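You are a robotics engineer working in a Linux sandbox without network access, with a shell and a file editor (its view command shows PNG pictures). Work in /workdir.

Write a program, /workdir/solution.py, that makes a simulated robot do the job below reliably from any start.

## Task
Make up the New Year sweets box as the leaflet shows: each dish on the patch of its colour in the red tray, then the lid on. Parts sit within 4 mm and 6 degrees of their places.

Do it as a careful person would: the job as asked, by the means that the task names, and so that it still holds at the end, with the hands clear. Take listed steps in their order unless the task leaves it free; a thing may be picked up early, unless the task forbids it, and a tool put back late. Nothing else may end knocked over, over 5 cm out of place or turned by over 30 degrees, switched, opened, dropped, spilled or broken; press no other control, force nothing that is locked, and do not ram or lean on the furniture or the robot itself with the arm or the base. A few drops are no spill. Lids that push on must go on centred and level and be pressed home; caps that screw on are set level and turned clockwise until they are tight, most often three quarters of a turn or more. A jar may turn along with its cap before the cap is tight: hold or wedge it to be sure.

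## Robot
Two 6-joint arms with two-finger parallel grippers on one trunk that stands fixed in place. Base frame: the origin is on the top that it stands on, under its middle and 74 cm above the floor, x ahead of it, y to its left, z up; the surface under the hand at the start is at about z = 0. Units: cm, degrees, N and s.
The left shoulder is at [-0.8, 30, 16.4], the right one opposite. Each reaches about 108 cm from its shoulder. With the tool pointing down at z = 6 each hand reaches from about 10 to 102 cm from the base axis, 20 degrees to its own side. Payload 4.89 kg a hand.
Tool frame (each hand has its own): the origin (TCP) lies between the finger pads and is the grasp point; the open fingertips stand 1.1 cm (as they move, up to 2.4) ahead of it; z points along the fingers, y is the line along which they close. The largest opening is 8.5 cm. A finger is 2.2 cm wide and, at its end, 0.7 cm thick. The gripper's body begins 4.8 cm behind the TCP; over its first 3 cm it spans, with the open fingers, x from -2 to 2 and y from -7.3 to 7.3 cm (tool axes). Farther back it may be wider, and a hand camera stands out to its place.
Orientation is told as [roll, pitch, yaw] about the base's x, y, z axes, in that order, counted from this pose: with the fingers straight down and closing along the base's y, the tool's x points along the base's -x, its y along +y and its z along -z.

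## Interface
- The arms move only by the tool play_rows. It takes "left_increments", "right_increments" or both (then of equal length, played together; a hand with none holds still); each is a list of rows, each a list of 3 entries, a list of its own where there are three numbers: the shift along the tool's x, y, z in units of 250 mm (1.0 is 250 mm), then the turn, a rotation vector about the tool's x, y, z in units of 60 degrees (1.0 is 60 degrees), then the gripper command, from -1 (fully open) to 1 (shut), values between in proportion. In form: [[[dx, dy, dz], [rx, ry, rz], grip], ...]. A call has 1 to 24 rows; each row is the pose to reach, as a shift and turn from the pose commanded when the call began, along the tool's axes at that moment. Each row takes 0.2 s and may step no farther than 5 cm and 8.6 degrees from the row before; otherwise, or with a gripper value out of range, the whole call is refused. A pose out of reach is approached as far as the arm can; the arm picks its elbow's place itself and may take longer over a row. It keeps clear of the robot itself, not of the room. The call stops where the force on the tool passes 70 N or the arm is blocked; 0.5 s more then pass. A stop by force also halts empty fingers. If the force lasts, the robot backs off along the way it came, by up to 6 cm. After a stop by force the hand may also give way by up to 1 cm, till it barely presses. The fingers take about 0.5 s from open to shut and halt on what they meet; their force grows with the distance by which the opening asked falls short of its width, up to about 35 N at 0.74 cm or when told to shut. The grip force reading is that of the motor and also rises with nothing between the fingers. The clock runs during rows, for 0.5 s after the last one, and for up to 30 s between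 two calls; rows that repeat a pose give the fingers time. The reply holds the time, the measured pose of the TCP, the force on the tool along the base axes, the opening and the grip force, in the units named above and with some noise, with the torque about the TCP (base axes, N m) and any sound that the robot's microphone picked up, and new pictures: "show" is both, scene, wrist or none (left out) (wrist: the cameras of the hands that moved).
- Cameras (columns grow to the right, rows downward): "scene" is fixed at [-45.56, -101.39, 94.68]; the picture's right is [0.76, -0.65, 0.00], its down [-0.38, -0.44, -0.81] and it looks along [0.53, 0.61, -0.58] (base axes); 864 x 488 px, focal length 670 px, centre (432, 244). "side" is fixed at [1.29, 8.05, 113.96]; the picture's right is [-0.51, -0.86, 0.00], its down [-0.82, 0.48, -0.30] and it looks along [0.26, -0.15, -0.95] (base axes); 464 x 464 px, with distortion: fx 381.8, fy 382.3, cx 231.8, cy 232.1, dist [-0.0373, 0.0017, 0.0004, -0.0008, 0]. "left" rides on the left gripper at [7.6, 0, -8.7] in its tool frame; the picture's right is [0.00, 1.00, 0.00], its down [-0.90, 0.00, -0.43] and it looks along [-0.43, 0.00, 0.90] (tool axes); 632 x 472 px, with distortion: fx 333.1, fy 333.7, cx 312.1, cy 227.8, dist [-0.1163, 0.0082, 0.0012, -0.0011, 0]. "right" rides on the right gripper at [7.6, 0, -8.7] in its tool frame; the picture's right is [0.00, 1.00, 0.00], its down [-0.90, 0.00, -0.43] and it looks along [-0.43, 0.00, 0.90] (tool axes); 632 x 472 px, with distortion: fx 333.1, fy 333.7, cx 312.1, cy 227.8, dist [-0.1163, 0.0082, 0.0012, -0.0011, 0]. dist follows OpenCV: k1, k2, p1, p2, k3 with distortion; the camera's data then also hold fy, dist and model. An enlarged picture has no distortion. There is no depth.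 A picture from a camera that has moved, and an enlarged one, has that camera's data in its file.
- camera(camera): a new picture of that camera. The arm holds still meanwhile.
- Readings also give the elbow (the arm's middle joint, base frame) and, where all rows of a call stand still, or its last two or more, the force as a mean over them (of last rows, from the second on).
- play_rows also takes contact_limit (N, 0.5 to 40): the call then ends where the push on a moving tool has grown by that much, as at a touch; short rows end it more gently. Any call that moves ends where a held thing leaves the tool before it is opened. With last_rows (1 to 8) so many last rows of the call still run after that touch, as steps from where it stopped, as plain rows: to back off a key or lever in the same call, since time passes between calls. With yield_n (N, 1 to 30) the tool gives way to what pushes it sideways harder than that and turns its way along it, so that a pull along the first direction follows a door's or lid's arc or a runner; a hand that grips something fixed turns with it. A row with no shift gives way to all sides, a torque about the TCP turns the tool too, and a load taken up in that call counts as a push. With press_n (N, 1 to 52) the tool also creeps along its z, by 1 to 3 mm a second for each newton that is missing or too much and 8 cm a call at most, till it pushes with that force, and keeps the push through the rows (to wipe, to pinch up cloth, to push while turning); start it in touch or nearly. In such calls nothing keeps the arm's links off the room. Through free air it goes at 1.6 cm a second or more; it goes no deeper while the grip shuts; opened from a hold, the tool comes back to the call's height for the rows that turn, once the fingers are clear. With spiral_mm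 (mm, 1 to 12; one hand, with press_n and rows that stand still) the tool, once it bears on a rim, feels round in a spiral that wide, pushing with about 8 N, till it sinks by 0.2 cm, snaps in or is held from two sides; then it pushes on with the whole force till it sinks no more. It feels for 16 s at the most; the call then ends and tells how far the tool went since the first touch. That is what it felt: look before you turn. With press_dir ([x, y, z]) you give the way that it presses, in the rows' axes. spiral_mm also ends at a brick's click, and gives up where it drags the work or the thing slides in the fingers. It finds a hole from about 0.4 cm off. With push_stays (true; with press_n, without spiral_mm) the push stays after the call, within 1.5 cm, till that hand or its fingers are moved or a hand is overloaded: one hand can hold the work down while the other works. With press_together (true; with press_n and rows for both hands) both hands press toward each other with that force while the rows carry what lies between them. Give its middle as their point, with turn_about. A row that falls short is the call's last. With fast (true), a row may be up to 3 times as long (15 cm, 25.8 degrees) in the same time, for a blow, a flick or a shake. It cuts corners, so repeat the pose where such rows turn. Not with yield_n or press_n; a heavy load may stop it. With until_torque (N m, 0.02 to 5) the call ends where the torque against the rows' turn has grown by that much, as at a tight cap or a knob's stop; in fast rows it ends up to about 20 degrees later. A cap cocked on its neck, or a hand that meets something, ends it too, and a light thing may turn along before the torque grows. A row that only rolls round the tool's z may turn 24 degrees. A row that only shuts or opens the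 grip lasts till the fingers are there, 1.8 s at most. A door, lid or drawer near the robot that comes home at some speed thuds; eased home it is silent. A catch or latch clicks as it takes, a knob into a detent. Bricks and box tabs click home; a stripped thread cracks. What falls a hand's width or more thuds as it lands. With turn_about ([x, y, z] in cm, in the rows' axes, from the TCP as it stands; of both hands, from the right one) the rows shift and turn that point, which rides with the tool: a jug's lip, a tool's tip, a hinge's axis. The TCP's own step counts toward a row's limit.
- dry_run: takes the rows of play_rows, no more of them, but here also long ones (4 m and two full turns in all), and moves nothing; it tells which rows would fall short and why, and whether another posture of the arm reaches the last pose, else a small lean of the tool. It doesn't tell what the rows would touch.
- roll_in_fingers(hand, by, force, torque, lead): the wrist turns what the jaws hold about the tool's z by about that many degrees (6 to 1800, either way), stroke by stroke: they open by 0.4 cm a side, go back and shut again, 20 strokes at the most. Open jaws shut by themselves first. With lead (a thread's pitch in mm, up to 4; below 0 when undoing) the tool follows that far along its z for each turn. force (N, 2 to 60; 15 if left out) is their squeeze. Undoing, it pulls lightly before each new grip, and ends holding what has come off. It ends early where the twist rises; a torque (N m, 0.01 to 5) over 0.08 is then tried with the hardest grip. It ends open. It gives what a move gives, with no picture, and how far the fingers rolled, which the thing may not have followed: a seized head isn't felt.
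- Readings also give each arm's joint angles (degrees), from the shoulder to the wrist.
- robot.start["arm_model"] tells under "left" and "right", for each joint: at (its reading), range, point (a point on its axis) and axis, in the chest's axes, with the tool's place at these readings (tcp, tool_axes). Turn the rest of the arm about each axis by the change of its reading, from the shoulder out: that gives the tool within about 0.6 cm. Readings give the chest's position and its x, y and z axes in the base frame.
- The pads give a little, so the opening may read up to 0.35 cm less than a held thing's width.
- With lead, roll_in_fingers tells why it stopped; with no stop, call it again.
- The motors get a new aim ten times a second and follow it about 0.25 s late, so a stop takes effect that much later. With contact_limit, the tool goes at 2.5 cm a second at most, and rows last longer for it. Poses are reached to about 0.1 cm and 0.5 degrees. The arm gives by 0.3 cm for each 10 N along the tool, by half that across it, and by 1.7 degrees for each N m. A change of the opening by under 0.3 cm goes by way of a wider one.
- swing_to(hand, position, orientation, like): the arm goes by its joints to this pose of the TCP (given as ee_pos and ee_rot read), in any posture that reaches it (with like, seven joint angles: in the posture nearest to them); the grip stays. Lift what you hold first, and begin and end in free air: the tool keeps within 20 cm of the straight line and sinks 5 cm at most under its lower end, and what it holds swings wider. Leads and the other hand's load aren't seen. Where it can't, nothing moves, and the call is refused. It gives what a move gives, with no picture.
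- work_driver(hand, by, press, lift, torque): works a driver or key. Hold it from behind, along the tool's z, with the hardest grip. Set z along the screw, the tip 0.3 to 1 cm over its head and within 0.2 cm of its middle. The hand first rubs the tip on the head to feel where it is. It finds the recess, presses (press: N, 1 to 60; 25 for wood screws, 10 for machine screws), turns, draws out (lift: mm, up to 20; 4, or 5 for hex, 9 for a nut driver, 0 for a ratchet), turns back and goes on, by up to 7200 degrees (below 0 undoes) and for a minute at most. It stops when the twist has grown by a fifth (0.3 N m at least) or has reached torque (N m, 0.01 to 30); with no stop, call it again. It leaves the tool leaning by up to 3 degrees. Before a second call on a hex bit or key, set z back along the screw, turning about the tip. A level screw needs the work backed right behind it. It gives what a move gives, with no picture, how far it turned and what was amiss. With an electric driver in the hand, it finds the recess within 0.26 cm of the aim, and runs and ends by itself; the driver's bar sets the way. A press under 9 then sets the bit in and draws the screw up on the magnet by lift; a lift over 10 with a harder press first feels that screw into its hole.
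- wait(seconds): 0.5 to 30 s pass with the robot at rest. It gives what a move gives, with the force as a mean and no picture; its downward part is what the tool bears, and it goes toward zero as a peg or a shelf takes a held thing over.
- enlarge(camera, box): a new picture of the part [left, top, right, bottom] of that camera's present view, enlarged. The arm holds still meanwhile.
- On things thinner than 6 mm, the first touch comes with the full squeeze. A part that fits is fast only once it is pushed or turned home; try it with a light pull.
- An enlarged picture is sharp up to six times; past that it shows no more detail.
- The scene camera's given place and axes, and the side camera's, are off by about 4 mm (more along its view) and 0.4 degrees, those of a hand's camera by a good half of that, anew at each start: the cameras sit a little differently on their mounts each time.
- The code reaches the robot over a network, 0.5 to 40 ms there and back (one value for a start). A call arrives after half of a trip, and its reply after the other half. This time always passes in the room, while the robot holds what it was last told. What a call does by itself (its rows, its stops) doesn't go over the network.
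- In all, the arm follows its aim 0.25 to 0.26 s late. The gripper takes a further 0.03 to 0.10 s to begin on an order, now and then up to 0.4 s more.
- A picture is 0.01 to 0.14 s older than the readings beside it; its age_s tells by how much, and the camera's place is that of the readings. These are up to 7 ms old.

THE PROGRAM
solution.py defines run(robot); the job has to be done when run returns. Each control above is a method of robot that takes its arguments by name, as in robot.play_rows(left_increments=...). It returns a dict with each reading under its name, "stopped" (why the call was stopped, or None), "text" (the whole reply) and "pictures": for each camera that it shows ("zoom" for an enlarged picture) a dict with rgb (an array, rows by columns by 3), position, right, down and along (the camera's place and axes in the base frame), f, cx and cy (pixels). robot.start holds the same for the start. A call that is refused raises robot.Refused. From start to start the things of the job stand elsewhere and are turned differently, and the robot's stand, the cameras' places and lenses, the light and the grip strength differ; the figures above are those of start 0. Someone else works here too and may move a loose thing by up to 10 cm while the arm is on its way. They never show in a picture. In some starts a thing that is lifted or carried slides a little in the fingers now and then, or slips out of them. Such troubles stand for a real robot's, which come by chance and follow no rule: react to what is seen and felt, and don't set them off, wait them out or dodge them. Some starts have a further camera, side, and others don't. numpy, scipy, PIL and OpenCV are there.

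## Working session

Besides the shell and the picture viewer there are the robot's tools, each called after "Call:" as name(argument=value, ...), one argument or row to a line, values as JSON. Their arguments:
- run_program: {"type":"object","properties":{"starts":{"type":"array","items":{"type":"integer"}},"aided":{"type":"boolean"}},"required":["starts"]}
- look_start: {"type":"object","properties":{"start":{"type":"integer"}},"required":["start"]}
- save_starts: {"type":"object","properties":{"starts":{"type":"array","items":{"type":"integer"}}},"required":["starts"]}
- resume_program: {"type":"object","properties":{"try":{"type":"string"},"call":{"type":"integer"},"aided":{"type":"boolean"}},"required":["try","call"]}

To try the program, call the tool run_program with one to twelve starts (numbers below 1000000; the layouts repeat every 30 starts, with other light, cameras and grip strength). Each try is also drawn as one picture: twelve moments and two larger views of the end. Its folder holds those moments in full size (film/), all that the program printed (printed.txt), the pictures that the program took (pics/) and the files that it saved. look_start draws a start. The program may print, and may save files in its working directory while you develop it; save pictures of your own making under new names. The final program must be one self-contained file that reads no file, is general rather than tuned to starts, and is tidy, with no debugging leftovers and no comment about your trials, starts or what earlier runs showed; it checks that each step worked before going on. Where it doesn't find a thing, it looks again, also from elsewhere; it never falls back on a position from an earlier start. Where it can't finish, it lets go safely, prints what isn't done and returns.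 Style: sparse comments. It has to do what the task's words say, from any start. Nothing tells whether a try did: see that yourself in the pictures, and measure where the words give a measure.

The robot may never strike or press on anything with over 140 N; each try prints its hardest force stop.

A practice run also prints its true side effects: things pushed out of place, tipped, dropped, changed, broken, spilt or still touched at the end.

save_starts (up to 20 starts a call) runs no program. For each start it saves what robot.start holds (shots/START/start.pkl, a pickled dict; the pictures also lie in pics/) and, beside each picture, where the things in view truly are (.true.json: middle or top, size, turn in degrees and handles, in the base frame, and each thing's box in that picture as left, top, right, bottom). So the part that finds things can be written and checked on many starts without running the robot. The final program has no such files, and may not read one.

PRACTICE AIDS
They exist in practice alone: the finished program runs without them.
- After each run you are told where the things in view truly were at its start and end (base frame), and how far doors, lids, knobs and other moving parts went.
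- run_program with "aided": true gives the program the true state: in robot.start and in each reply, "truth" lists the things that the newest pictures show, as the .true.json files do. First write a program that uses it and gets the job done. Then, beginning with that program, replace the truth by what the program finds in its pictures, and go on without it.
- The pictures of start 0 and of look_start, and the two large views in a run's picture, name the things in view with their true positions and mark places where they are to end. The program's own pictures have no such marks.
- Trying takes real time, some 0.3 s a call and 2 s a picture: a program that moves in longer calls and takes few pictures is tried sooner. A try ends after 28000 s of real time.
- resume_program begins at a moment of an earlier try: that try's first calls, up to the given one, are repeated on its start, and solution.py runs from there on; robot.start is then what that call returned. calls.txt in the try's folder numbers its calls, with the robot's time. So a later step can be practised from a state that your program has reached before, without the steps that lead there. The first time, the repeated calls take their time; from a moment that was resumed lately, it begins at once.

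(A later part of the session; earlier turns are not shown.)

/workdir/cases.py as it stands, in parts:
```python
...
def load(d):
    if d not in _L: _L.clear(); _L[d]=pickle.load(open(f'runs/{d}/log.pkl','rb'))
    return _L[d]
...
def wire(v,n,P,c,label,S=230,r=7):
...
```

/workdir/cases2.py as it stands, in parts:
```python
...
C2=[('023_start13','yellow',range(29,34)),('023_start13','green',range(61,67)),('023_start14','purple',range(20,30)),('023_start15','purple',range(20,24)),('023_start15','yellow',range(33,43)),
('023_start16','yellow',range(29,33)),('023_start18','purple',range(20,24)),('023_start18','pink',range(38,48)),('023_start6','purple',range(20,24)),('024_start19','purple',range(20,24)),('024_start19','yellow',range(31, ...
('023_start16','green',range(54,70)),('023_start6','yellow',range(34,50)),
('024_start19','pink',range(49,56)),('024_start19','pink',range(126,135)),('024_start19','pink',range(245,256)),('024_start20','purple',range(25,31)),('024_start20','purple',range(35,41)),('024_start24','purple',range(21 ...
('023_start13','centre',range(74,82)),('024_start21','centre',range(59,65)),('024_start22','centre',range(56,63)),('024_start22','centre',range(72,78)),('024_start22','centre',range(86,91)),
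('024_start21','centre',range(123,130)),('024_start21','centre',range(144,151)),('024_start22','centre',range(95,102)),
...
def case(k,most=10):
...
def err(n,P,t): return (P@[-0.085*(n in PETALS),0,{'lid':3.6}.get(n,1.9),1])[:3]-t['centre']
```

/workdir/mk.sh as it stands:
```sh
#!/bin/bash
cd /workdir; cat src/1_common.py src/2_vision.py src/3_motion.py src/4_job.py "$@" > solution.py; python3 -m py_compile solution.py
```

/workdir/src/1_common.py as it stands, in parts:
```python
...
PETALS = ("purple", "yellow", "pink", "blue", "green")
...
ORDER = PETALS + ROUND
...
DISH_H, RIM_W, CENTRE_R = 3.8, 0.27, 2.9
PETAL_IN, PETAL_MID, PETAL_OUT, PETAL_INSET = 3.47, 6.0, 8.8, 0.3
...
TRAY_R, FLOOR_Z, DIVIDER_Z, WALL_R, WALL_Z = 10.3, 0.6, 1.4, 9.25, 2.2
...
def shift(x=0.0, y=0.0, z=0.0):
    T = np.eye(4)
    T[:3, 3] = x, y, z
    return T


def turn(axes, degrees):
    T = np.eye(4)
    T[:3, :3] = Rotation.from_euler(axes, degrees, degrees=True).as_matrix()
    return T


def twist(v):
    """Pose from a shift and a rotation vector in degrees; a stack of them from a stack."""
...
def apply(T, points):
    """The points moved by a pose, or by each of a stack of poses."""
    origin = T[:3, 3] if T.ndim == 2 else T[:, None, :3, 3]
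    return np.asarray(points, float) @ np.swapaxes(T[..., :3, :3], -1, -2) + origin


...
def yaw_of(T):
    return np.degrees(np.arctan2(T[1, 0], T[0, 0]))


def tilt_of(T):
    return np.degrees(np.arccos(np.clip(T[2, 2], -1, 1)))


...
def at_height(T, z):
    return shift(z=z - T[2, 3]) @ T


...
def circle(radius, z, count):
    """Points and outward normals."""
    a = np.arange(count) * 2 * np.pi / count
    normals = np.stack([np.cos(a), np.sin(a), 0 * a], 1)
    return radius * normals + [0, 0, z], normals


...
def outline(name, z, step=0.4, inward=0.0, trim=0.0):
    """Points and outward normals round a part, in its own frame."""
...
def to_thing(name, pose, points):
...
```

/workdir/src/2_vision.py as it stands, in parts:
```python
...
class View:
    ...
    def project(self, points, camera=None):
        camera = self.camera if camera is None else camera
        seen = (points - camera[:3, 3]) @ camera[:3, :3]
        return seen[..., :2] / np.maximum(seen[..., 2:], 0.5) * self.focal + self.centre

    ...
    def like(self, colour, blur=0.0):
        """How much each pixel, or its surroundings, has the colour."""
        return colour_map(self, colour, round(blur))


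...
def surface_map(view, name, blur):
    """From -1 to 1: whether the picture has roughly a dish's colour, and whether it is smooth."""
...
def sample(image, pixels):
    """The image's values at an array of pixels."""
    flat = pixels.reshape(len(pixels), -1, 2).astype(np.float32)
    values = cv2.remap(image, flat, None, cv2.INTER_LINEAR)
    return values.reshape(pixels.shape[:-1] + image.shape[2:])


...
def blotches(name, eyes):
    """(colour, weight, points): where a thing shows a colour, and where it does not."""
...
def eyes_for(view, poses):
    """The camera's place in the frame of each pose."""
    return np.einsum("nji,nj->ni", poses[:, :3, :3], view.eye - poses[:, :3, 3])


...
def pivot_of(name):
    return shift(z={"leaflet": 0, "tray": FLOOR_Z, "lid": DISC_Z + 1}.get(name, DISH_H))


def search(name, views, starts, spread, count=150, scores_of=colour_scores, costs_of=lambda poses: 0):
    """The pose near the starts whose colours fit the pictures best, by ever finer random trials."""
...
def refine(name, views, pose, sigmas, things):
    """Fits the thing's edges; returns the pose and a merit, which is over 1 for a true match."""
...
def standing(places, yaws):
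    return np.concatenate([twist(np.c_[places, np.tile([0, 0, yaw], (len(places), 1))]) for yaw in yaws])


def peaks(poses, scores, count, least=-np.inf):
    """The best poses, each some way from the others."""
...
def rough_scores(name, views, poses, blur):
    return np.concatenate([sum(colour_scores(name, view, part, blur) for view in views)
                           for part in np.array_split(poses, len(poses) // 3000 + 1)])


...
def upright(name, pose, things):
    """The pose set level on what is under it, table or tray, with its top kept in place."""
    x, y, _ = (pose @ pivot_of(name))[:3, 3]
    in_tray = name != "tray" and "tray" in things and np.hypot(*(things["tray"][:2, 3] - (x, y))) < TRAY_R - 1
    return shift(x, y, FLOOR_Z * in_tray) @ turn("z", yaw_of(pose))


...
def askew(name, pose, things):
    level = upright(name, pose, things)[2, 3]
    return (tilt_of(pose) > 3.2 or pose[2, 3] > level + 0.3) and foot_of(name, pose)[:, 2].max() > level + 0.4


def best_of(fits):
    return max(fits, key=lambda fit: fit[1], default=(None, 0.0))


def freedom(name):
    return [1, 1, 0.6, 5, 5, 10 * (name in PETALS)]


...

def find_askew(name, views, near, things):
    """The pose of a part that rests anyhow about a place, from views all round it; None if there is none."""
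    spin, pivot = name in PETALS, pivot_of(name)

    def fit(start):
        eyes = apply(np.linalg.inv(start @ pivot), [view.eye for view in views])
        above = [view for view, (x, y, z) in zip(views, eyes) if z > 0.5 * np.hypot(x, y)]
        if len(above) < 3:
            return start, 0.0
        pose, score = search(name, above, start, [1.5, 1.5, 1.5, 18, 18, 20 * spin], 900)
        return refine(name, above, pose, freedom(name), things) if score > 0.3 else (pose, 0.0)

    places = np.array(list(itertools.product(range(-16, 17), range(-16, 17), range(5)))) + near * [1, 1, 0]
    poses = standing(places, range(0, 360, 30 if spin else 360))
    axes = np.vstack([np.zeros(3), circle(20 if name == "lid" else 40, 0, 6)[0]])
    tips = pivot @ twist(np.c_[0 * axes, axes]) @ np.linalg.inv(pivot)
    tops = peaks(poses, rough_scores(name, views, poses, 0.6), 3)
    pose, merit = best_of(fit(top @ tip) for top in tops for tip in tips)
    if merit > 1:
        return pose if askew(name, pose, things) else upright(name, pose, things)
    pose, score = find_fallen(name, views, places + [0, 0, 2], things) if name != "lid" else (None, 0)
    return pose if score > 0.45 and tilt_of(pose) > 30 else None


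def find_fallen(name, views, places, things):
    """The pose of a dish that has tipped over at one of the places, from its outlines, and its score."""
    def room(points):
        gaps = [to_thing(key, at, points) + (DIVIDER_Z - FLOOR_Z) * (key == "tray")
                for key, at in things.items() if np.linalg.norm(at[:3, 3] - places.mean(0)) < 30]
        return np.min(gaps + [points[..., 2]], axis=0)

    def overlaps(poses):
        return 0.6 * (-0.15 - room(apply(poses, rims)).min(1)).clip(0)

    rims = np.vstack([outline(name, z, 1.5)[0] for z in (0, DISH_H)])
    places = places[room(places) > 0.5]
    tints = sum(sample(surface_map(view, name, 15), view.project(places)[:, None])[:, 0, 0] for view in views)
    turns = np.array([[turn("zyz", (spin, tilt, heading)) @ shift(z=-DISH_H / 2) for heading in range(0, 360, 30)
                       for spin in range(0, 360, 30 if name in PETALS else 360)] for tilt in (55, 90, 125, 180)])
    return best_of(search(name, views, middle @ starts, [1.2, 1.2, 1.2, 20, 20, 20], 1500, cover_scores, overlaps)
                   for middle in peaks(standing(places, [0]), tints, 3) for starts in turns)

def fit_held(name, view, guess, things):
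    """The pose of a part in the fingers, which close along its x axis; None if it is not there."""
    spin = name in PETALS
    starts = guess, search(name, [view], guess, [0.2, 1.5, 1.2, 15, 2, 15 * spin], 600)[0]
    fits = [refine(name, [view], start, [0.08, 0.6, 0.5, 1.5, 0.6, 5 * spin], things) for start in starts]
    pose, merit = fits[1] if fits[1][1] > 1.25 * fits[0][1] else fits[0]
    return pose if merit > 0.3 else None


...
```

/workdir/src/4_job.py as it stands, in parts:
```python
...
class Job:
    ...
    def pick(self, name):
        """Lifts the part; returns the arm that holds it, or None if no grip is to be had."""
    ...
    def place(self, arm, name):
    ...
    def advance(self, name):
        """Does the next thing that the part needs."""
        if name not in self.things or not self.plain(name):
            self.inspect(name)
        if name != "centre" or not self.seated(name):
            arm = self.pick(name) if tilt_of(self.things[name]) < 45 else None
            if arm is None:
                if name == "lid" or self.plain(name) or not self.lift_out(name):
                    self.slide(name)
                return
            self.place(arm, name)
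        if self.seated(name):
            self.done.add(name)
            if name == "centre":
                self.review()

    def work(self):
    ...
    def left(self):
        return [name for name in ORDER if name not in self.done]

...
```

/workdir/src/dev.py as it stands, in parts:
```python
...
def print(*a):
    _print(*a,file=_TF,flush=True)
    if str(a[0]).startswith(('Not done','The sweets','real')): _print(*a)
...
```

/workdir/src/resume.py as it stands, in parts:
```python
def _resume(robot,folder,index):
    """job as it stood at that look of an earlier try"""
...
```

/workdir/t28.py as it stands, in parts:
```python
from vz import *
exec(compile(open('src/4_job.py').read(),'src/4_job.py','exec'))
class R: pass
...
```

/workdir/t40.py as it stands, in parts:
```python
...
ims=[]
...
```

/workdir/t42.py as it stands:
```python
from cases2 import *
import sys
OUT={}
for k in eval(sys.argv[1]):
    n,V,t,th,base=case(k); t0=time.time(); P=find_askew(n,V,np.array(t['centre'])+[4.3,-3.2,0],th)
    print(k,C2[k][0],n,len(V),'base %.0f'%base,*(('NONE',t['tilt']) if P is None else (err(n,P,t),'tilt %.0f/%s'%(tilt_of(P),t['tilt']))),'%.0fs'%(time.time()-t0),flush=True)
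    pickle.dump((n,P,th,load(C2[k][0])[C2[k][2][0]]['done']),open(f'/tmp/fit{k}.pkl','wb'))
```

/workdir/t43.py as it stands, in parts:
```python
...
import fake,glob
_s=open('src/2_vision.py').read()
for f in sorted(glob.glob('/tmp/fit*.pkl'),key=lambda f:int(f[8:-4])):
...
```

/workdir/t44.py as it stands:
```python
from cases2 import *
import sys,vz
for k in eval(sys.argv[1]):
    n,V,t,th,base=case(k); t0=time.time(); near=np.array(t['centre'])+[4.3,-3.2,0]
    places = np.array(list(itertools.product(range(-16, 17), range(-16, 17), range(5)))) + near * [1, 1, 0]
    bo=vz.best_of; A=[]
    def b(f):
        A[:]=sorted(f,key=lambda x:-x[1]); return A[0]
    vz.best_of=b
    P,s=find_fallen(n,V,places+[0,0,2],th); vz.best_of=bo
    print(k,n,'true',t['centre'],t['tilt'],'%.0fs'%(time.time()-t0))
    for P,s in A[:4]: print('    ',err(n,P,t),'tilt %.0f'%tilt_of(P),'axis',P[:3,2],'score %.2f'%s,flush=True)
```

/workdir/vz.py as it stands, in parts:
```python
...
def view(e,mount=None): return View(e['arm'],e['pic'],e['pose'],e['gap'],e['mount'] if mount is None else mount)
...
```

```bash
cd /workdir && cat >> cases2.py <<'EOF'
C2+=[('027_start25','pink',range(62,69)),('027_start25','pink',range(70,77)),('027_start27','centre',range(74,80)),('027_start27','centre',range(86,92)),('027_start27','centre',range(99,107)),('027_start27','centre',range(128,137)),('027_start28','centre',range(81,90)),('027_start28','centre',range(100,110)),('027_start28','centre',range(159,169))]
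EOF
cat > t45.py <<'EOF'
from cases2 import *
import sys
rows=[]
for k in eval(sys.argv[1]):
    n,V,t,th,base=case(k,7); ims=[wire(v,n,None,t['centre'],f'{k} {t["tilt"]}',S=230,r=6) for v in V]
    ims+=[ims[0]*0]*(7-len(ims)); rows.append(np.hstack(ims))
cv2.imwrite('/tmp/m.png',np.vstack(rows))
EOF
python3 -c "
from cases2 import *
print(list(enumerate(C2))[50:])"; python3 t45.py "(52,54,55,58,42)"
```

```text
[(50, ('026_start23', 'lid', range(108, 114))), (51, ('026_start23', 'lid', range(128, 135))), (52, ('027_start25', 'pink', range(62, 69))), (53, ('027_start25', 'pink', range(70, 77))), (54, ('027_start27', 'centre', range(74, 80))), (55, ('027_start27', 'centre', range(86, 92))), (56, ('027_start27', 'centre', range(99, 107))), (57, ('027_start27', 'centre', range(128, 137))), (58, ('027_start28', 'centre', range(81, 90))), (59, ('027_start28', 'centre', range(100, 110))), (60, ('027_start28', 'centre', range(159, 169)))]
```

View /tmp/m.png

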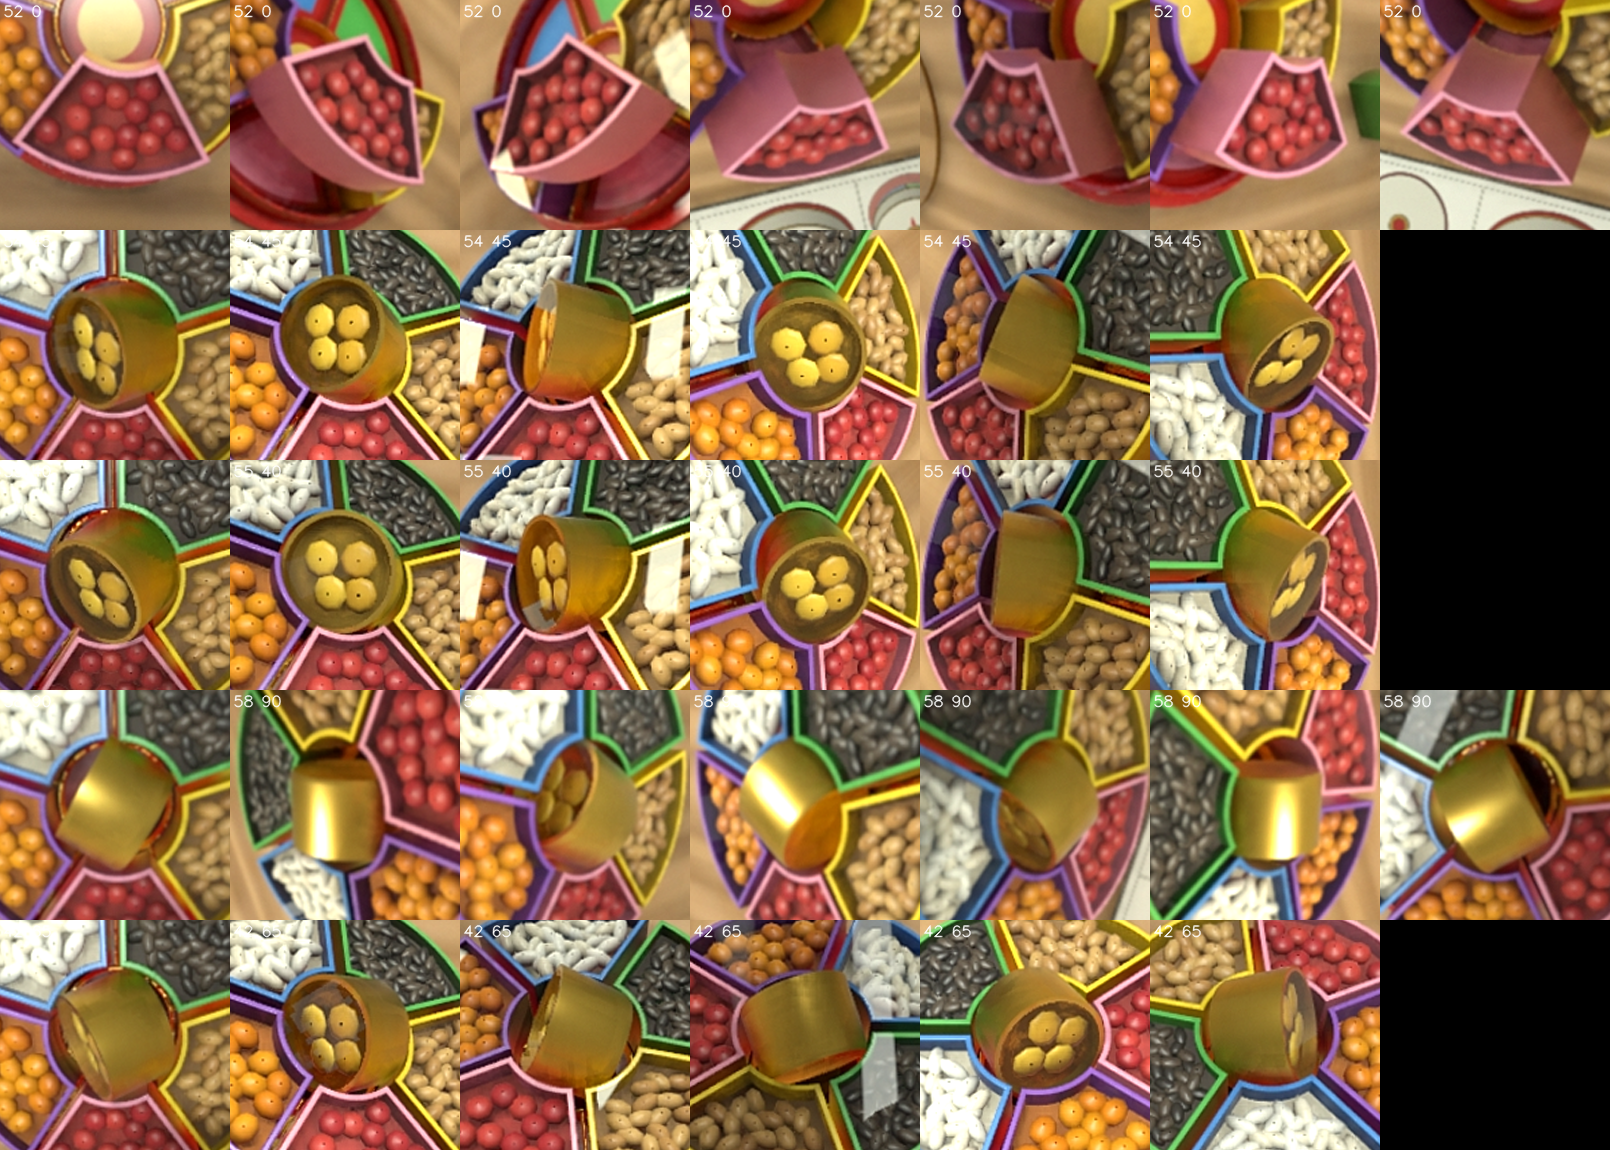

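```bash
cd /workdir && cat > t46.py <<'EOF'
from cases2 import *
import sys,vz
for k in eval(sys.argv[1]):
    n,V,t,th,base=case(k); near=np.array(t['centre'])+[1.3,-1.2,0]; spin=n in PETALS
    places = np.array(list(itertools.product(range(-16, 17), range(-16, 17), range(5)))) + near * [1, 1, 0]
    poses = standing(places, range(0, 360, 30 if spin else 360)); sc=rough_scores(n, V, poses, 0.6)
    print(k,t['centre'],t['yaw'])
    for P in peaks(poses,sc,3): print('  ',err(n,P,t),yaw_of(P),rough_scores(n,V,P[None],0.6)/len(V))
    T=shift(*t['centre'])@turn('z',t['yaw'])@shift(0.085*spin,0,-1.9)
    print('  true',rough_scores(n,V,T[None],0.6)/len(V),refine(n,V,T,freedom(n),th)[1],[round(refine(n,[v],T,[.1,.1,.1,.1,.1,.1],th)[1],2) for v in V])
    print([ (c,w,np.round([sample(v.like(c,0),v.project(apply(T[None],p))).mean() for v in V],2)) for c,w,p in blotches(n,eyes_for(V[0],T[None]))])
EOF
export OMP_NUM_THREADS=1 OPENBLAS_NUM_THREADS=1; python3 t46.py "(52,53)"; cat src/resume.py src/probe.py; grep -n -A12 "INJECTED drop centre z 5.7 off 1" runs/027_start2[78]/trace.txt | cut -c1-220; grep -n -B8 -A3 "not close on" runs/027_start27/trace.txt | cut -c1-220
```

```text
52 [36.1, 2.4, 6.3] -6.0
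   [ 0.21 -0.2  -0.4 ] 0.0 [0.1]
   [-13.74  -4.27  -0.4 ] 59.99999999999999 [-0.]
   [-12.66  -2.13  -0.4 ] -120.00000000000001 [-0.01]
  true [0.12] 3.117031396009248 [np.float64(4.7), np.float64(4.27), np.float64(3.87), np.float64(3.2), np.float64(1.53), np.float64(3.89), np.float64(2.67)]
[('pink', 0.75, array([0.91, 0.96, 0.86, 0.94, 0.91, 0.91, 0.76], dtype=float32)), ('pink', 0.25, array([0.74, 0.8 , 0.72, 0.92, 0.85, 0.87, 0.76], dtype=float32)), ('pink', -0.5, array([0.09, 0.21, 0.23, 0.16, 0.09, 0.13, 0.19], dtype=float32)), ('any', -0.7, array([0.06, 0.08, 0.12, 0.16, 0.39, 0.12, 0.17], dtype=float32))]
53 [36.1, 2.4, 6.3] -6.0
   [ 0.21 -0.2  -0.4 ] 0.0 [0.1]
   [-14.74  -3.27  -0.4 ] 59.99999999999999 [-0.]
   [-14.63   1.76  -0.4 ] 150.0 [-0.]
  true [0.12] 3.230105877770093 [np.float64(4.53), np.float64(4.33), np.float64(3.47), np.float64(2.94), np.float64(1.4), np.float64(3.81), np.float64(2.56)]
[('pink', 0.75, array([0.9 , 0.95, 0.83, 0.94, 0.9 , 0.91, 0.93], dtype=float32)), ('pink', 0.25, array([0.73, 0.81, 0.68, 0.92, 0.85, 0.85, 0.94], dtype=float32)), ('pink', -0.5, array([0.09, 0.21, 0.26, 0.17, 0.11, 0.13, 0.2 ], dtype=float32)), ('any', -0.7, array([0.07, 0.09, 0.11, 0.18, 0.41, 0.11, 0.14], dtype=float32))]

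def _resume(robot,folder,index):
    """job as it stood at that look of an earlier try"""
    L=_pk.load(open(f'/workdir/runs/{folder}/log.pkl','rb')); e=L[index]
    st=_pk.load(open('/workdir/shots/%d/start.pkl'%(int(folder.split('start')[1].split('_')[0])%30),'rb'))
    robot=_Count(robot); robot.start={**st,**robot.start}
    j=Job(robot); _JOB[0]=j; j.things=dict(e['things']); j.done=set(e['done'])
    for a in j.arms:
        a.mount=[x for x in L if x['arm']==a.name][-1]['mount']; a.opening=a.gap
        if a.name==e['arm'] and e['holds']: a.holds,a.held_at,a.opening=e['holds'],e['held_at'],0.0
    return j,j.arms[e['arm']=='right']
def run(robot):
    try: probe(robot)
    finally: _pk.dump(_LOG,open('log.pkl','wb'))

def probe(robot):
    j,a=_resume(robot,'018_start22',23); n='purple'
    j.measure_hold(a)
    def rel(): d=np.linalg.inv(j.seat(n,a.load))@a.load; return np.r_[d[:3,3],yaw_of(d),tilt_of(d)]
    def at(x,y,z,yaw=0): return a.tool_for(j.seat(n,a.load)@shift(x,y,z)@turn('z',yaw))
    def down(x,y,yaw,F,Y):
        a.move(at(x,y,2.6,yaw)); j.measure_hold(a); a.settle(at(x,y,2.1,yaw),0.05); r0=rel()
        t=a.feel(at(x,y,0.0,yaw),3.0); print('aim',x,y,yaw,'from',r0,'to',rel(),t)
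        for k in range(2):
            a.play([a.pose]*8,press_n=F,**({'yield_n':Y} if Y else {})); print('  pressed',F,Y,rel(),a.readings['time_s']); print(a.readings['text'][:300])
            if rel()[2]<0.15: break
        j.measure_hold(a)
    def up(): a.move(shift(z=2.6-rel()[2])@a.pose)
    for F,Y in ((6,1),(8,0)):
      for x,y,yaw in ((0.15,0,0),(-0.35,0,0),(-0.1,0.25,0),(-0.1,0,2.5),(0.3,-0.15,0)):
        down(x,y,yaw,F,Y); up()
runs/027_start27/trace.txt:181:INJECTED drop centre z 5.7 off 1.8 0.0
runs/027_start27/trace.txt-182-the centre part has slipped from the fingers
runs/027_start27/trace.txt-183-recover ['left'] t=542
runs/027_start27/trace.txt-184-inspect ['centre'] t=543
runs/027_start27/trace.txt-185-  [74] t=545 call 320 look left inspect/study/views_of [34.8  3.7 21.3] gap 0.01
runs/027_start27/trace.txt-186-      saw centre [31.13  3.58  0.68] yaw -98.6 tilt 29.9 ASKEW m 0 off seat 1.83 30.0  ERR [ 0.01  1.14 -1.57] yaw 0.0 tilt 29.9/45
runs/027_start27/trace.txt-187-  [75] t=555 call 325 look right inspect/study/views_round [21.2 -4.7 13.7] gap 6.37
runs/027_start27/trace.txt-188-  [76] t=558 call 328 look right inspect/study/views_round [33.2 -9.  13.7] gap 6.37
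runs/027_start27/trace.txt-189-  [77] t=561 call 331 look right inspect/study/views_round [43.3 -2.  13. ] gap 6.37
runs/027_start27/trace.txt-190-  [78] t=564 call 334 look right inspect/study/views_round [43.2  9.1 13.3] gap 6.37
runs/027_start27/trace.txt-191-  [79] t=566 call 337 look right inspect/study/views_round [33.3 16.4 13.6] gap 6.37
runs/027_start27/trace.txt-192-    STUDY centre 6 views to 79 [0.99 0.68] [32.43  3.56  2.91] tilt 38  ERR [0.36 0.28 0.5 ] yaw 0.0 tilt 38.4/45 28s
runs/027_start27/trace.txt-193-inspect ['centre'] t=566
--
runs/027_start28/trace.txt:182:INJECTED drop centre z 5.7 off 1.0 0.0
runs/027_start28/trace.txt-183-the centre part has slipped from the fingers
runs/027_start28/trace.txt-184-recover ['left'] t=603
runs/027_start28/trace.txt-185-inspect ['centre'] t=604
runs/027_start28/trace.txt-186-  [81] t=606 call 367 look left inspect/study/views_of [35.2  2.7 18.2] gap 0.0
runs/027_start28/trace.txt-187-    target centre NOT SEEN
runs/027_start28/trace.txt-188-  [82] t=609 call 370 look left inspect/study/views_of [32.6  2.6 29.7] gap 0.0
runs/027_start28/trace.txt-189-    target centre NOT SEEN
runs/027_start28/trace.txt-190-  [83] t=614 call 373 look left inspect/study/views_of [34.   0.4 18.2] gap 0.0
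runs/027_start28/trace.txt-191-    target centre NOT SEEN
runs/027_start28/trace.txt-192-  [84] t=622 call 377 look left inspect/study/views_of [33.7  5.2 18.2] gap 0.0
runs/027_start28/trace.txt-193-    target centre NOT SEEN
runs/027_start28/trace.txt-194-  [85] t=630 call 381 look left inspect/study/views_round [23.4 -5.2 15.2] gap 0.0
197-  [82] t=607 call 346 look right inspect/study/views_round [33.4 -9.2 13.5] gap 6.37
198-  [83] t=610 call 349 look right inspect/study/views_round [43.1 -2.1 12.8] gap 6.37
199-  [84] t=612 call 352 look right inspect/study/views_round [43.4  9.  12.9] gap 6.37
200-  [85] t=615 call 355 look right inspect/study/views_round [33.3 16.1 13.5] gap 6.37
201-    STUDY centre 6 views to 85 [0.72 0.67] [32.38  3.13  2.83] tilt 33  ERR [0.17 0.02 0.52] yaw 0.0 tilt 32.7/45 26s
202-pick ['centre'] t=615
203-    play right to [31.79  0.71  6.85] at [31.45  0.56  7.29] [] F [-15.4, -5.2, 15.2] M [0.02, 0.14, 0.06] gap 3.08  []
204-    play right to [30.69 -3.45 13.56] at [30.99 -3.46 13.26] [] F [-1.4, 0.1, 0.7] M [-0.02, 0.01, -0.02] gap 3.82  []
205:the fingers did not close on the centre part
206-inspect ['centre'] t=657
207-  [86] t=661 call 369 look right inspect/study/views_of [35.1  3.3 19.4] gap 3.82
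208-      saw centre [31.27  3.45  0.52] yaw -103.1 tilt 19.8 ASKEW m 0 off seat 1.69 19.8  ERR [-0.23  1.01 -1.49] yaw 0.0 tilt 19.8/40
```

```bash
cd /workdir && python3 - <<'EOF'
s=open('src/2_vision.py').read()
a=s.index('def find_askew'); b=s.index('def fit_held')
s=s[:a]+'''def find_askew(name, views, near, things):
    """The pose of a part that rests anyhow about a place, from views all round it; None if there is none."""
    spin, pivot = name in PETALS, pivot_of(name)

    def fit(start, spread):
        eyes = apply(np.linalg.inv(start @ pivot), [view.eye for view in views])
        above = [view for view, (x, y, z) in zip(views, eyes) if z > 0.5 * np.hypot(x, y)]
        if len(above) < 3:
            return start, 0.0
        pose, score = search(name, above, start, spread * np.array([1, 1, 1, 12, 12, 13 * spin]), 900)
        return refine(name, above, pose, freedom(name), things) if score > 0.3 else (pose, 0.0)

    places = np.array(list(itertools.product(range(-16, 17), range(-16, 17), range(5)))) + near * [1, 1, 0]
    poses = standing(places, range(0, 360, 30 if spin else 360))
    axes = np.vstack([np.zeros(3), circle(20 if name == "lid" else 40, 0, 6)[0]])
    tips = pivot @ twist(np.c_[0 * axes, axes]) @ np.linalg.inv(pivot)
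    tops = peaks(poses, rough_scores(name, views, poses, 0.6), 3)
    fits = [fit(top @ tip, 1.5) for top in tops for tip in tips] + [fit(tops[0], 0.3)]
    pose, merit = best_of(fits)
    if merit > 1.3:
        return pose if askew(name, pose, things) else upright(name, pose, things)
    pose, score = find_fallen(name, views, places + [0, 0, 2], things) if name != "lid" else (None, 0)
    return pose if score > 0.45 and askew(name, pose, things) else None


def find_fallen(name, views, places, things):
    """The pose of a dish that has tipped over at one of the places, from its outlines, and its score."""
    def room(points):
        gaps = [to_thing(key, at, points) + (DIVIDER_Z - FLOOR_Z) * (key == "tray")
                for key, at in things.items() if np.linalg.norm(at[:3, 3] - places.mean(0)) < 30]
        return np.min(gaps + [points[..., 2]], axis=0)

    def costs(poses):
        """A dish is not inside of other things, and in the tray the centre dish tips only into its own place."""
        points = apply(poses, rims)
        off = np.linalg.norm((points.mean(1) - things["tray"][:3, 3])[:, :2], axis=1)
        stray = (off - 0.2).clip(0, 0.6) * (off < PETAL_OUT) * (name == "centre")
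        return 0.6 * (-0.15 - room(points).min(1)).clip(0) + 0.4 * stray

    rims = np.vstack([outline(name, z, 1.5)[0] for z in (0, DISH_H)])
    places = places[room(places) > 0.5]
    tints = sum(sample(surface_map(view, name, 15), view.project(places)[:, None])[:, 0, 0] for view in views)
    middles = peaks(standing(places, [0]), tints, 3) + [at_height(things["tray"], 4.0)] * (name == "centre")
    turns = np.array([[turn("zyz", (spin, tilt, heading)) @ shift(z=-DISH_H / 2) for heading in range(0, 360, 30)
                       for spin in range(0, 360, 30 if name in PETALS else 360)] for tilt in (55, 90, 125, 180)])
    return best_of(search(name, views, middle @ starts, [1.2, 1.2, 1.2, 20, 20, 20], 1500, cover_scores, costs)
                   for middle in middles for starts in turns)


'''+s[b:]
open('src/2_vision.py','w').write(s)
EOF
export OMP_NUM_THREADS=1 OPENBLAS_NUM_THREADS=1; (timeout 570 python3 t44.py "(20,26,42,43,44,25,27)" > /tmp/a.txt 2>&1 & timeout 570 python3 t44.py "(54,55,56,57,58,59,60,45,48)" > /tmp/b.txt 2>&1; wait); cat /tmp/a.txt /tmp/b.txt | awk '/true/{n=0} {n++} n<=3'
```

```text
20 centre true [32.0, 2.1, 3.9] 50 23s
     [ 0.05  0.15 -0.01] tilt 44 axis [-0.32 -0.62  0.72] score 0.79
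     [-0.01  0.15 -0.08] tilt 43 axis [-0.31 -0.61  0.73] score 0.78
26 centre true [32.0, 1.9, 4.1] 121 37s
     [ 0.03  0.29 -0.11] tilt 105 axis [ 0.02  0.97 -0.25] score 0.51
     [ 0.11  0.31 -0.25] tilt 107 axis [-0.03  0.96 -0.28] score 0.51
42 centre true [32.0, 2.0, 3.9] 65 32s
     [0.1  0.14 0.06] tilt 60 axis [ 0.3  -0.81  0.5 ] score 0.60
     [ 0.14 -0.03  0.04] tilt 55 axis [ 0.36 -0.74  0.57] score 0.60
43 centre true [32.0, 2.0, 3.9] 65 53s
     [0.24 0.06 0.32] tilt 53 axis [ 0.3  -0.74  0.6 ] score 0.54
     [ 0.24 -0.01  0.22] tilt 55 axis [ 0.31 -0.76  0.57] score 0.53
44 centre true [32.0, 2.0, 3.9] 65 37s
     [0.22 0.02 0.28] tilt 52 axis [ 0.31 -0.73  0.61] score 0.50
     [0.22 0.1  0.33] tilt 56 axis [ 0.35 -0.76  0.56] score 0.50
25 centre true [33.0, 4.2, 6.3] 180 39s
     [-0.03  0.14 -0.24] tilt 174 axis [ 0.05  0.09 -1.  ] score 0.62
     [ 0.05  0.15 -0.13] tilt 175 axis [ 0.04  0.09 -1.  ] score 0.61
27 centre true [39.2, 15.2, 2.9] 90 38s
     [ 0.14  0.34 -0.2 ] tilt 91 axis [ 0.44  0.9  -0.01] score 0.67
     [ 0.16  0.28 -0.11] tilt 91 axis [ 0.46  0.89 -0.03] score 0.67
54 centre true [32.0, 2.1, 3.9] 45 35s
     [ 0.22 -0.03  0.36] tilt 29 axis [-0.13 -0.46  0.88] score 0.67
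     [0.08 0.09 0.33] tilt 35 axis [-0.1  -0.56  0.82] score 0.66
55 centre true [32.1, 2.2, 3.8] 40 32s
     [ 0.13 -0.09 -0.21] tilt 31 axis [ 0.3  -0.41  0.86] score 0.59
     [ 0.12 -0.08 -0.15] tilt 33 axis [ 0.37 -0.4   0.84] score 0.58
56 centre true [32.1, 2.2, 3.8] 40 33s
     [ 0.28 -0.14  1.07] tilt 21 axis [ 0.24 -0.27  0.93] score 0.59
     [ 0.29 -0.17  1.25] tilt 17 axis [ 0.09 -0.28  0.96] score 0.59
57 centre true [32.1, 2.2, 3.8] 40 46s
     [ 0.05 -0.   -0.15] tilt 32 axis [ 0.3  -0.43  0.85] score 0.59
     [ 0.1   0.06 -0.06] tilt 33 axis [ 0.42 -0.35  0.84] score 0.59
58 centre true [31.8, 2.0, 3.5] 90 42s
     [ 0.04 -0.04  0.13] tilt 83 axis [-0.59 -0.8   0.12] score 0.38
     [ 0.12 -0.02  0.07] tilt 84 axis [-0.61 -0.78  0.11] score 0.38
59 centre true [32.1, 1.7, 3.5] 90 48s
     [-0.07  0.29  0.03] tilt 85 axis [-0.81 -0.57  0.1 ] score 0.41
     [-0.17  0.21  0.06] tilt 82 axis [-0.85 -0.51  0.14] score 0.41
60 centre true [31.8, 1.3, 3.5] 90 49s
     [-0.01  0.22  0.09] tilt 82 axis [-0.96 -0.23  0.14] score 0.39
     [-0.02  0.24  0.05] tilt 83 axis [-0.98 -0.17  0.13] score 0.39
45 centre true [30.0, 8.0, 6.3] 0 32s
     [ 1.24  0.16 -0.55] tilt 32 axis [-0.52 -0.1   0.85] score 0.56
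     [ 1.21  0.21 -0.45] tilt 31 axis [-0.5  -0.14  0.86] score 0.56
48 centre true [32.0, 2.2, 3.0] 11 31s
     [ 0.18 -0.04  1.16] tilt 30 axis [-0.4   0.29  0.87] score 0.65
     [ 0.17 -0.04  1.68] tilt 35 axis [-0.45  0.36  0.82] score 0.64
```

```bash
cd /workdir && python3 - <<'EOF'
s=open('src/2_vision.py').read()
s=s.replace('''        """A dish is not inside of other things, and in the tray the centre dish tips only into its own place."""
        points = apply(poses, rims)
        off = np.linalg.norm((points.mean(1) - things["tray"][:3, 3])[:, :2], axis=1)
        stray = (off - 0.2).clip(0, 0.6) * (off < PETAL_OUT) * (name == "centre")
        return 0.6 * (-0.15 - room(points).min(1)).clip(0) + 0.4 * stray
''','''        """A dish lies low but not inside of things; in the tray, the centre dish tips only into its own place."""
        x, y, z = apply(np.linalg.inv(things["tray"]) @ poses, [[0, 0, DISH_H / 2]])[:, 0].T
        stray = (np.hypot(x, y) - 0.2).clip(0, 0.6) * (np.hypot(x, y) < PETAL_OUT) * (name == "centre")
        return 0.06 * (z - 4) + 0.6 * (-0.15 - room(apply(poses, rims)).min(1)).clip(0) + 0.4 * stray
''').replace("score > 0.45 and askew","score > 0.35 and askew")
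open('src/2_vision.py','w').write(s)
s=open('src/4_job.py').read()
s=s.replace('''            arm = self.pick(name) if tilt_of(self.things[name]) < 45 else None
''','''            arm = self.pick(name) if name == "lid" or tilt_of(self.things[name]) < 20 else None
''')
open('src/4_job.py','w').write(s)
EOF
cat > t47.py <<'EOF'
"""false alarms: look for a part that is not there"""
from cases2 import *
import sys,vz
bo=vz.best_of
for k,name in eval(sys.argv[1]):
    n,V,t,th,base=case(k); th.pop(name,None); A=[]
    def b(f):
        A.append(bo(f)); return A[-1]
    vz.best_of=b
    P=find_askew(name,V,np.array(t['centre']),th); print(k,name,[round(a[1],2) for a in A],A[-1][0][:3,3],'tilt %.0f'%tilt_of(A[-1][0]),'tray',th['tray'][:2,3],'true',[x['centre'] for i in C2[k][2] for x in load(C2[k][0])[i]['truth'] if x['name']==TRUE_NAME[name]][:1],flush=True)
EOF
export OMP_NUM_THREADS=1 OPENBLAS_NUM_THREADS=1; (timeout 570 python3 t47.py "((35,'centre'),(34,'centre'),(32,'centre'),(52,'centre'),(32,'yellow'),(34,'green'),(16,'pink'))" > /tmp/a.txt 2>&1 & timeout 570 python3 t42.py "(52,53,54,55,56,57,58,59,60,48,25)" > /tmp/b.txt 2>&1; wait); cat /tmp/a.txt /tmp/b.txt
```

```text
35 centre [np.float64(2.05)] [33.99 15.29  0.05] tilt 0 tray [27.05 -3.04] true [[34.0, 15.3, 1.9]]
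34 centre [np.float64(0.13), np.float64(0.31)] [30.28  3.05  1.91] tilt 33 tray [27.   -3.01] true [[34.0, 15.3, 1.9]]
32 centre [np.float64(0.02), np.float64(-0.06)] [16.04 -8.43  2.62] tilt 34 tray [31.97  2.01] true [[54.4, 34.2, 1.9]]
52 centre [np.float64(0.14), np.float64(0.26)] [32.05  8.29  1.16] tilt 13 tray [32.06  2.08] true [[54.4, 34.2, 1.9]]
32 yellow [0.0, np.float64(0.01)] [32.35  8.08  2.12] tilt 34 tray [31.97  2.01] true [[23.0, 47.0, 1.9]]
34 green [0.0, np.float64(0.04)] [-6.77 12.48  4.71] tilt 155 tray [27.   -3.01] true [[34.2, 26.5, 1.9]]
16 pink [0.0, np.float64(0.07)] [38.07 -3.    2.85] tilt 42 tray [31.95 -3.  ] true [[5.8, -16.6, 1.9]]
52 027_start25 pink 7 base 94 [-0.01  0.    0.04] tilt 0/0 32s
53 027_start25 pink 7 base 94 [ 0.   -0.02  0.05] tilt 0/0 34s
54 027_start27 centre 6 base 80 [-0.01 -0.06 -0.24] tilt 35/45 51s
55 027_start27 centre 6 base 80 [ 0.09 -0.09 -0.12] tilt 34/40 46s
56 027_start27 centre 6 base 79 [ 0.29 -0.08 -0.32] tilt 29/40 45s
57 027_start27 centre 8 base 81 [ 0.15  0.03 -0.36] tilt 26/40 57s
58 027_start28 centre 8 base 90 [ 0.08  0.11 -0.11] tilt 86/90 55s
59 027_start28 centre 9 base 102 [ 0.01  0.38 -0.17] tilt 89/90 68s
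60 027_start28 centre 9 base 102 [ 0.06  0.24 -0.19] tilt 88/90 63s
48 026_start28 centre 5 base 78 [-0.02  0.    0.07] tilt 11/11 6s
25 024_start21 centre 7 base 91 [ 0.06  0.11 -0.3 ] tilt 174/180 43s
```

```bash
cd /workdir && cat > src/probe.py <<'EOF'

def probe(robot):
    p=lambda s:np.r_[s['left_ee_pos'],s['right_ee_pos']]
    folder,index=_CASE
    j,a=_resume(robot,folder,index)
    j.survey=lambda:None; j.calibrate=lambda v:None
    for arm in j.arms: arm.holds=None
    globals()['TRIES']=5
    print('INJECTED resume')
    j.left=lambda:[n for n in ORDER[:6] if n not in j.done]
    j.work(); print('Not done:',j.left())
EOF
echo "_CASE=('027_start27',74)" > src/case.py; ./mk.sh src/dev.py src/resume.py src/probe.py src/case.py; sed -n 315,322p runs/027_start27/calls.txt | cut -c1-150; grep -n "^3[12][0-9]" runs/027_start27/calls.txt | head -3 | cut -c1-100
```

```text
315 540.5 s play_rows
316 541.8 s play_rows
317 543.0 s play_rows
318 543.5 s dry_run
319 544.7 s play_rows
320 544.7 s camera
321 546.4 s dry_run
322 550.2 s play_rows
310:310 535.1 s camera
311:311 536.0 s dry_run
312:312 537.1 s play_rows
```

Call:
resume_program(
  try="027_start27",
  call=320,
  aided=true,
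)

```text
start 27: the program ran to its end; ended at 694 s after 84 calls; force stops 0; side effects: none; picture: runs/028_start27/film.png
truly, at the start (base frame, cm): pink petal dish middle [13.6, -10.5, 1.9], turned -139.0 degrees; yellow petal dish middle [29.3, 45.4, 1.9], turned -10.0 degrees; green petal dish middle [40.2, 29.1, 1.9], turned -36.0 degrees; blue petal dish middle [20.4, -36.3, 1.9], turned -12.0 degrees; purple petal dish middle [20.4, 23.3, 1.9], turned 6.0 degrees; round centre dish middle [20.9, 34.0, 1.9], turned -114.0 degrees; gift tray lid middle [38.9, -31.6, 3.6], turned -72.0 degrees; leaflet middle [62.4, 2.0, 13.3], turned -90.0 degrees; round gift tray middle [32.0, 2.0, 1.1], turned -90.0 degrees
truly, at the end (base frame, cm): pink petal dish middle [37.9, 2.1, 2.5], turned 1.0 degrees; yellow petal dish middle [33.9, 7.6, 2.5], turned 71.0 degrees; green petal dish middle [27.3, 5.5, 2.5], turned 143.0 degrees; blue petal dish middle [27.2, -1.4, 2.5], turned -143.0 degrees; purple petal dish middle [33.9, -3.6, 2.5], turned -72.0 degrees; round centre dish middle [32.0, 2.0, 2.5], turned -119.0 degrees; gift tray lid middle [38.9, -31.6, 3.6], turned -72.0 degrees; round gift tray middle [32.0, 2.0, 1.1], turned -90.0 degrees; leaflet middle [62.4, 2.0, 13.3], turned -90.0 degrees
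Not done: []
```

```bash
cd /workdir; cut -c1-200 runs/028_start27/trace.txt | head -70; echo "_CASE=('027_start28',81)" > src/case.py; ./mk.sh src/dev.py src/resume.py src/probe.py src/case.py
```

```text
INJECTED resume
inspect ['centre'] t=547
  [0] t=549 call 5 look left inspect/study/views_of [34.8  3.7 21.2] gap 0.01
      saw centre [31.76  2.21  0.5 ] yaw -98.9 tilt 22.5 ASKEW m 0 off seat 0.39 22.6  ERR [ 0.19 -0.54 -1.35] yaw 0.0 tilt 22.5/30
  [1] t=560 call 10 look right inspect/study/views_round [21.8 -6.  13.5] gap 6.4
  [2] t=565 call 14 look right inspect/study/views_round [ 33.9 -10.4  13.5] gap 6.4
  [3] t=568 call 17 look right inspect/study/views_round [43.9 -3.5 12.8] gap 6.4
  [4] t=570 call 20 look right inspect/study/views_round [43.9  7.9 13. ] gap 6.4
  [5] t=573 call 23 look right inspect/study/views_round [33.8 15.  13.5] gap 6.4
  [6] t=586 call 29 look left inspect/study/views_round [19.6  6.9 13.6] gap 0.01
    STUDY centre 7 views to 6 [0.42 1.82] [31.67  2.99  2.04] tilt 30  ERR [ 0.08 -0.02  0.08] yaw 0.0 tilt 30.4/30 10s
lift_out ['centre'] t=586
recover ['left'] t=623
put_down ['left'] t=623
      touch left to [37.45 16.38  3.45] at [37.43 16.41  4.69] ['contact_limit'] F [-0.4, -0.4, 0.2] M [-0.02, -0.01, 0.02] gap 5.75 stopped in row 6 (left hand): the force on the tool changed by as m
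inspect ['centre'] t=632
  [7] t=639 call 50 look left inspect/study/views_of [40.7 15.  16.9] gap 6.57
      saw centre [37.94 15.    0.  ] yaw 3.6 tilt 0.0  m 0 off seat 14.27 0.0  ERR [ 0.04 -0.    0.  ] yaw 0.0 tilt 0.0/0
review [] t=639
  [8] t=644 call 53 look left recover/review/views_of [33.4  2.  22.7] gap 6.57
      saw blue [27.15 -1.53  0.6 ] yaw -143.2 tilt 0.0  m 0 off seat 0.03 0.9  ERR [ 0.02 -0.08  0.  ] yaw -0.2 tilt 0.0/0
      saw green [27.2   5.57  0.6 ] yaw 142.9 tilt 0.0  m 0 off seat 0.04 1.0  ERR [-0.03  0.02  0.  ] yaw -0.1 tilt 0.0/0
      saw pink [37.99  2.1   0.6 ] yaw 0.5 tilt 0.0  m 0 off seat 0.13 0.6  ERR [ 0.01 -0.    0.  ] yaw -0.5 tilt 0.0/0
      saw purple [33.92 -3.74  0.6 ] yaw -71.7 tilt 0.0  m 0 off seat 0.04 0.4  ERR [-0.01 -0.06  0.  ] yaw 0.3 tilt 0.0/0
      saw yellow [34.01  7.64  0.6 ] yaw 71.0 tilt 0.0  m 0 off seat 0.11 0.9  ERR [ 0.08 -0.04  0.  ] yaw -0.0 tilt 0.0/0
pick ['centre'] t=644
  [9] t=653 call 57 look left advance/pick/confirm [38.  15.1 12.2] gap 7.41
      saw centre [37.98 14.96  0.  ] yaw 3.6 tilt 0.0  m 0 off seat 14.28 0.0  ERR [ 0.08 -0.04  0.  ] yaw 0.0 tilt 0.0/0
  [10] t=658 call 59 look left advance/pick/confirm [37.9 14.9  5.8] gap 7.41
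      saw centre [37.97 14.98  0.  ] yaw 3.6 tilt 0.0  m 0 off seat 14.30 0.0  ERR [ 0.07 -0.02  0.  ] yaw 0.0 tilt 0.0/0
place ['left', 'centre'] t=665
  [11] t=666 call 64 look left advance/place/measure_hold [37.9 15.   5.9] gap 5.76
      held centre change [ 0.05  0.09 -0.07] 0.2 vs seat [-7.61 12.21  0.49] yaw 0.0 tilt 0.1 tray [32.04  1.99] -0.1  ERR [ 0.1  -0.02 -0.01] yaw 0.0 tilt 0.1/0
insert ['left', 'centre'] t=671
  [12] t=671 call 68 look left place/insert/measure_hold [32.   1.9 10.5] gap 5.76
      held centre change [-0.03 -0.02  0.02] 0.2 vs seat [0.07 0.03 5.17] yaw -0.0 tilt 0.1 tray [32.04  2.03] -0.2  ERR [ 0.   -0.02 -0.03] yaw 0.0 tilt 0.1/0
  [13] t=675 call 71 look left place/insert/measure_hold [32.   2.1  7.8] gap 5.76
      held centre change [ 0.02 -0.01  0.  ] 0.1 vs seat [-0.06  0.03  2.46] yaw -0.0 tilt 0.1 tray [32.05  2.01] -0.2  ERR [ 0.04 -0.02  0.06] yaw 0.0 tilt 0.1/0
      touch left to [32.    2.    6.41] at [31.97  1.94  6.37] ['contact_limit'] F [-1.1, 0.8, -0.1] M [-0.05, -0.01, 0.01] gap 5.76 stopped in row 3 (left hand): the force on the tool changed by as m
  [14] t=683 call 78 look left work/advance/place [32.1  2.1 13.9] gap 6.56
      saw centre [32.01  1.96  0.6 ] yaw -56.3 tilt 0.0  m 0 off seat 0.07 0.0  ERR [ 0.01 -0.04  0.  ] yaw 0.0 tilt 0.0/0
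review [] t=683
  [15] t=688 call 81 look left advance/review/views_of [33.5  1.9 22.7] gap 6.56
      saw blue [27.19 -1.5   0.6 ] yaw -143.1 tilt 0.0  m 0 off seat 0.03 1.0  ERR [ 0.06 -0.05  0.  ] yaw -0.1 tilt 0.0/0
      saw centre [32.03  1.98  0.6 ] yaw -56.3 tilt 0.0  m 0 off seat 0.07 0.0  ERR [ 0.03 -0.02  0.  ] yaw 0.0 tilt 0.0/0
      saw green [27.23  5.6   0.6 ] yaw 142.9 tilt 0.0  m 0 off seat 0.04 1.0  ERR [-0.    0.05  0.  ] yaw -0.1 tilt 0.0/0
      saw pink [39.95  2.22 -0.05] yaw 0.6 tilt 26.0 ASKEW m 0 off seat 1.99 26.0  ERR [ 1.14  0.07 -0.87] yaw -0.4 tilt 26.0/0
inspect ['pink'] t=688
  [16] t=694 call 84 look left inspect/study/views_of [42.9  2.3 16.6] gap 6.56
      saw pink [37.99  2.15  0.6 ] yaw 0.5 tilt 0.0  m 0 off seat 0.15 0.6  ERR [0.01 0.05 0.  ] yaw -0.5 tilt 0.0/0
      saw purple [33.96 -3.7   0.6 ] yaw -71.7 tilt 0.0  m 0 off seat 0.04 0.4  ERR [ 0.03 -0.02  0.  ] yaw 0.3 tilt 0.0/0
      saw yellow [34.04  7.68  0.6 ] yaw 70.9 tilt 0.0  m 0 off seat 0.12 1.0  ERR [ 0.11 -0.    0.  ] yaw -0.1 tilt 0.0/0
Not done: []
```

Call:
resume_program(
  try="027_start28",
  call=367,
  aided=true,
)

```text
start 28: the program ran to its end; ended at 670 s after 51 calls; force stops 1, the hardest at 70 N; side effects: none; picture: runs/029_start28/film.png
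truly, at the start (base frame, cm): pink petal dish middle [21.8, -15.2, 1.9], turned -90.0 degrees; yellow petal dish middle [9.8, 15.5, 1.9], turned -10.0 degrees; green petal dish middle [31.8, 20.6, 1.9], turned 42.0 degrees; blue petal dish middle [18.2, -27.4, 1.9], turned 147.0 degrees; purple petal dish middle [27.3, 37.1, 1.9], turned 53.0 degrees; round centre dish middle [49.0, 36.0, 1.9], turned -145.0 degrees; gift tray lid middle [40.5, -36.8, 3.6], turned 94.0 degrees; leaflet middle [56.8, 7.4, 13.3], turned -86.0 degrees; round gift tray middle [32.0, 2.0, 1.1], turned -90.0 degrees
truly, at the end (base frame, cm): pink petal dish middle [37.9, 2.2, 2.5], turned 0.0 degrees; yellow petal dish middle [33.9, 7.5, 2.5], turned 73.0 degrees; green petal dish middle [27.1, 5.0, 3.1], turned 149.0 degrees; blue petal dish middle [27.5, -1.8, 3.0], turned -139.0 degrees; purple petal dish middle [34.0, -3.6, 2.5], turned -71.0 degrees; round centre dish middle [32.1, 2.0, 2.5], turned -149.0 degrees; gift tray lid middle [40.5, -36.8, 3.6], turned 94.0 degrees; leaflet middle [56.8, 7.4, 13.3], turned -86.0 degrees; round gift tray middle [32.1, 2.0, 1.1], turned -90.0 degrees
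Not done: []
```

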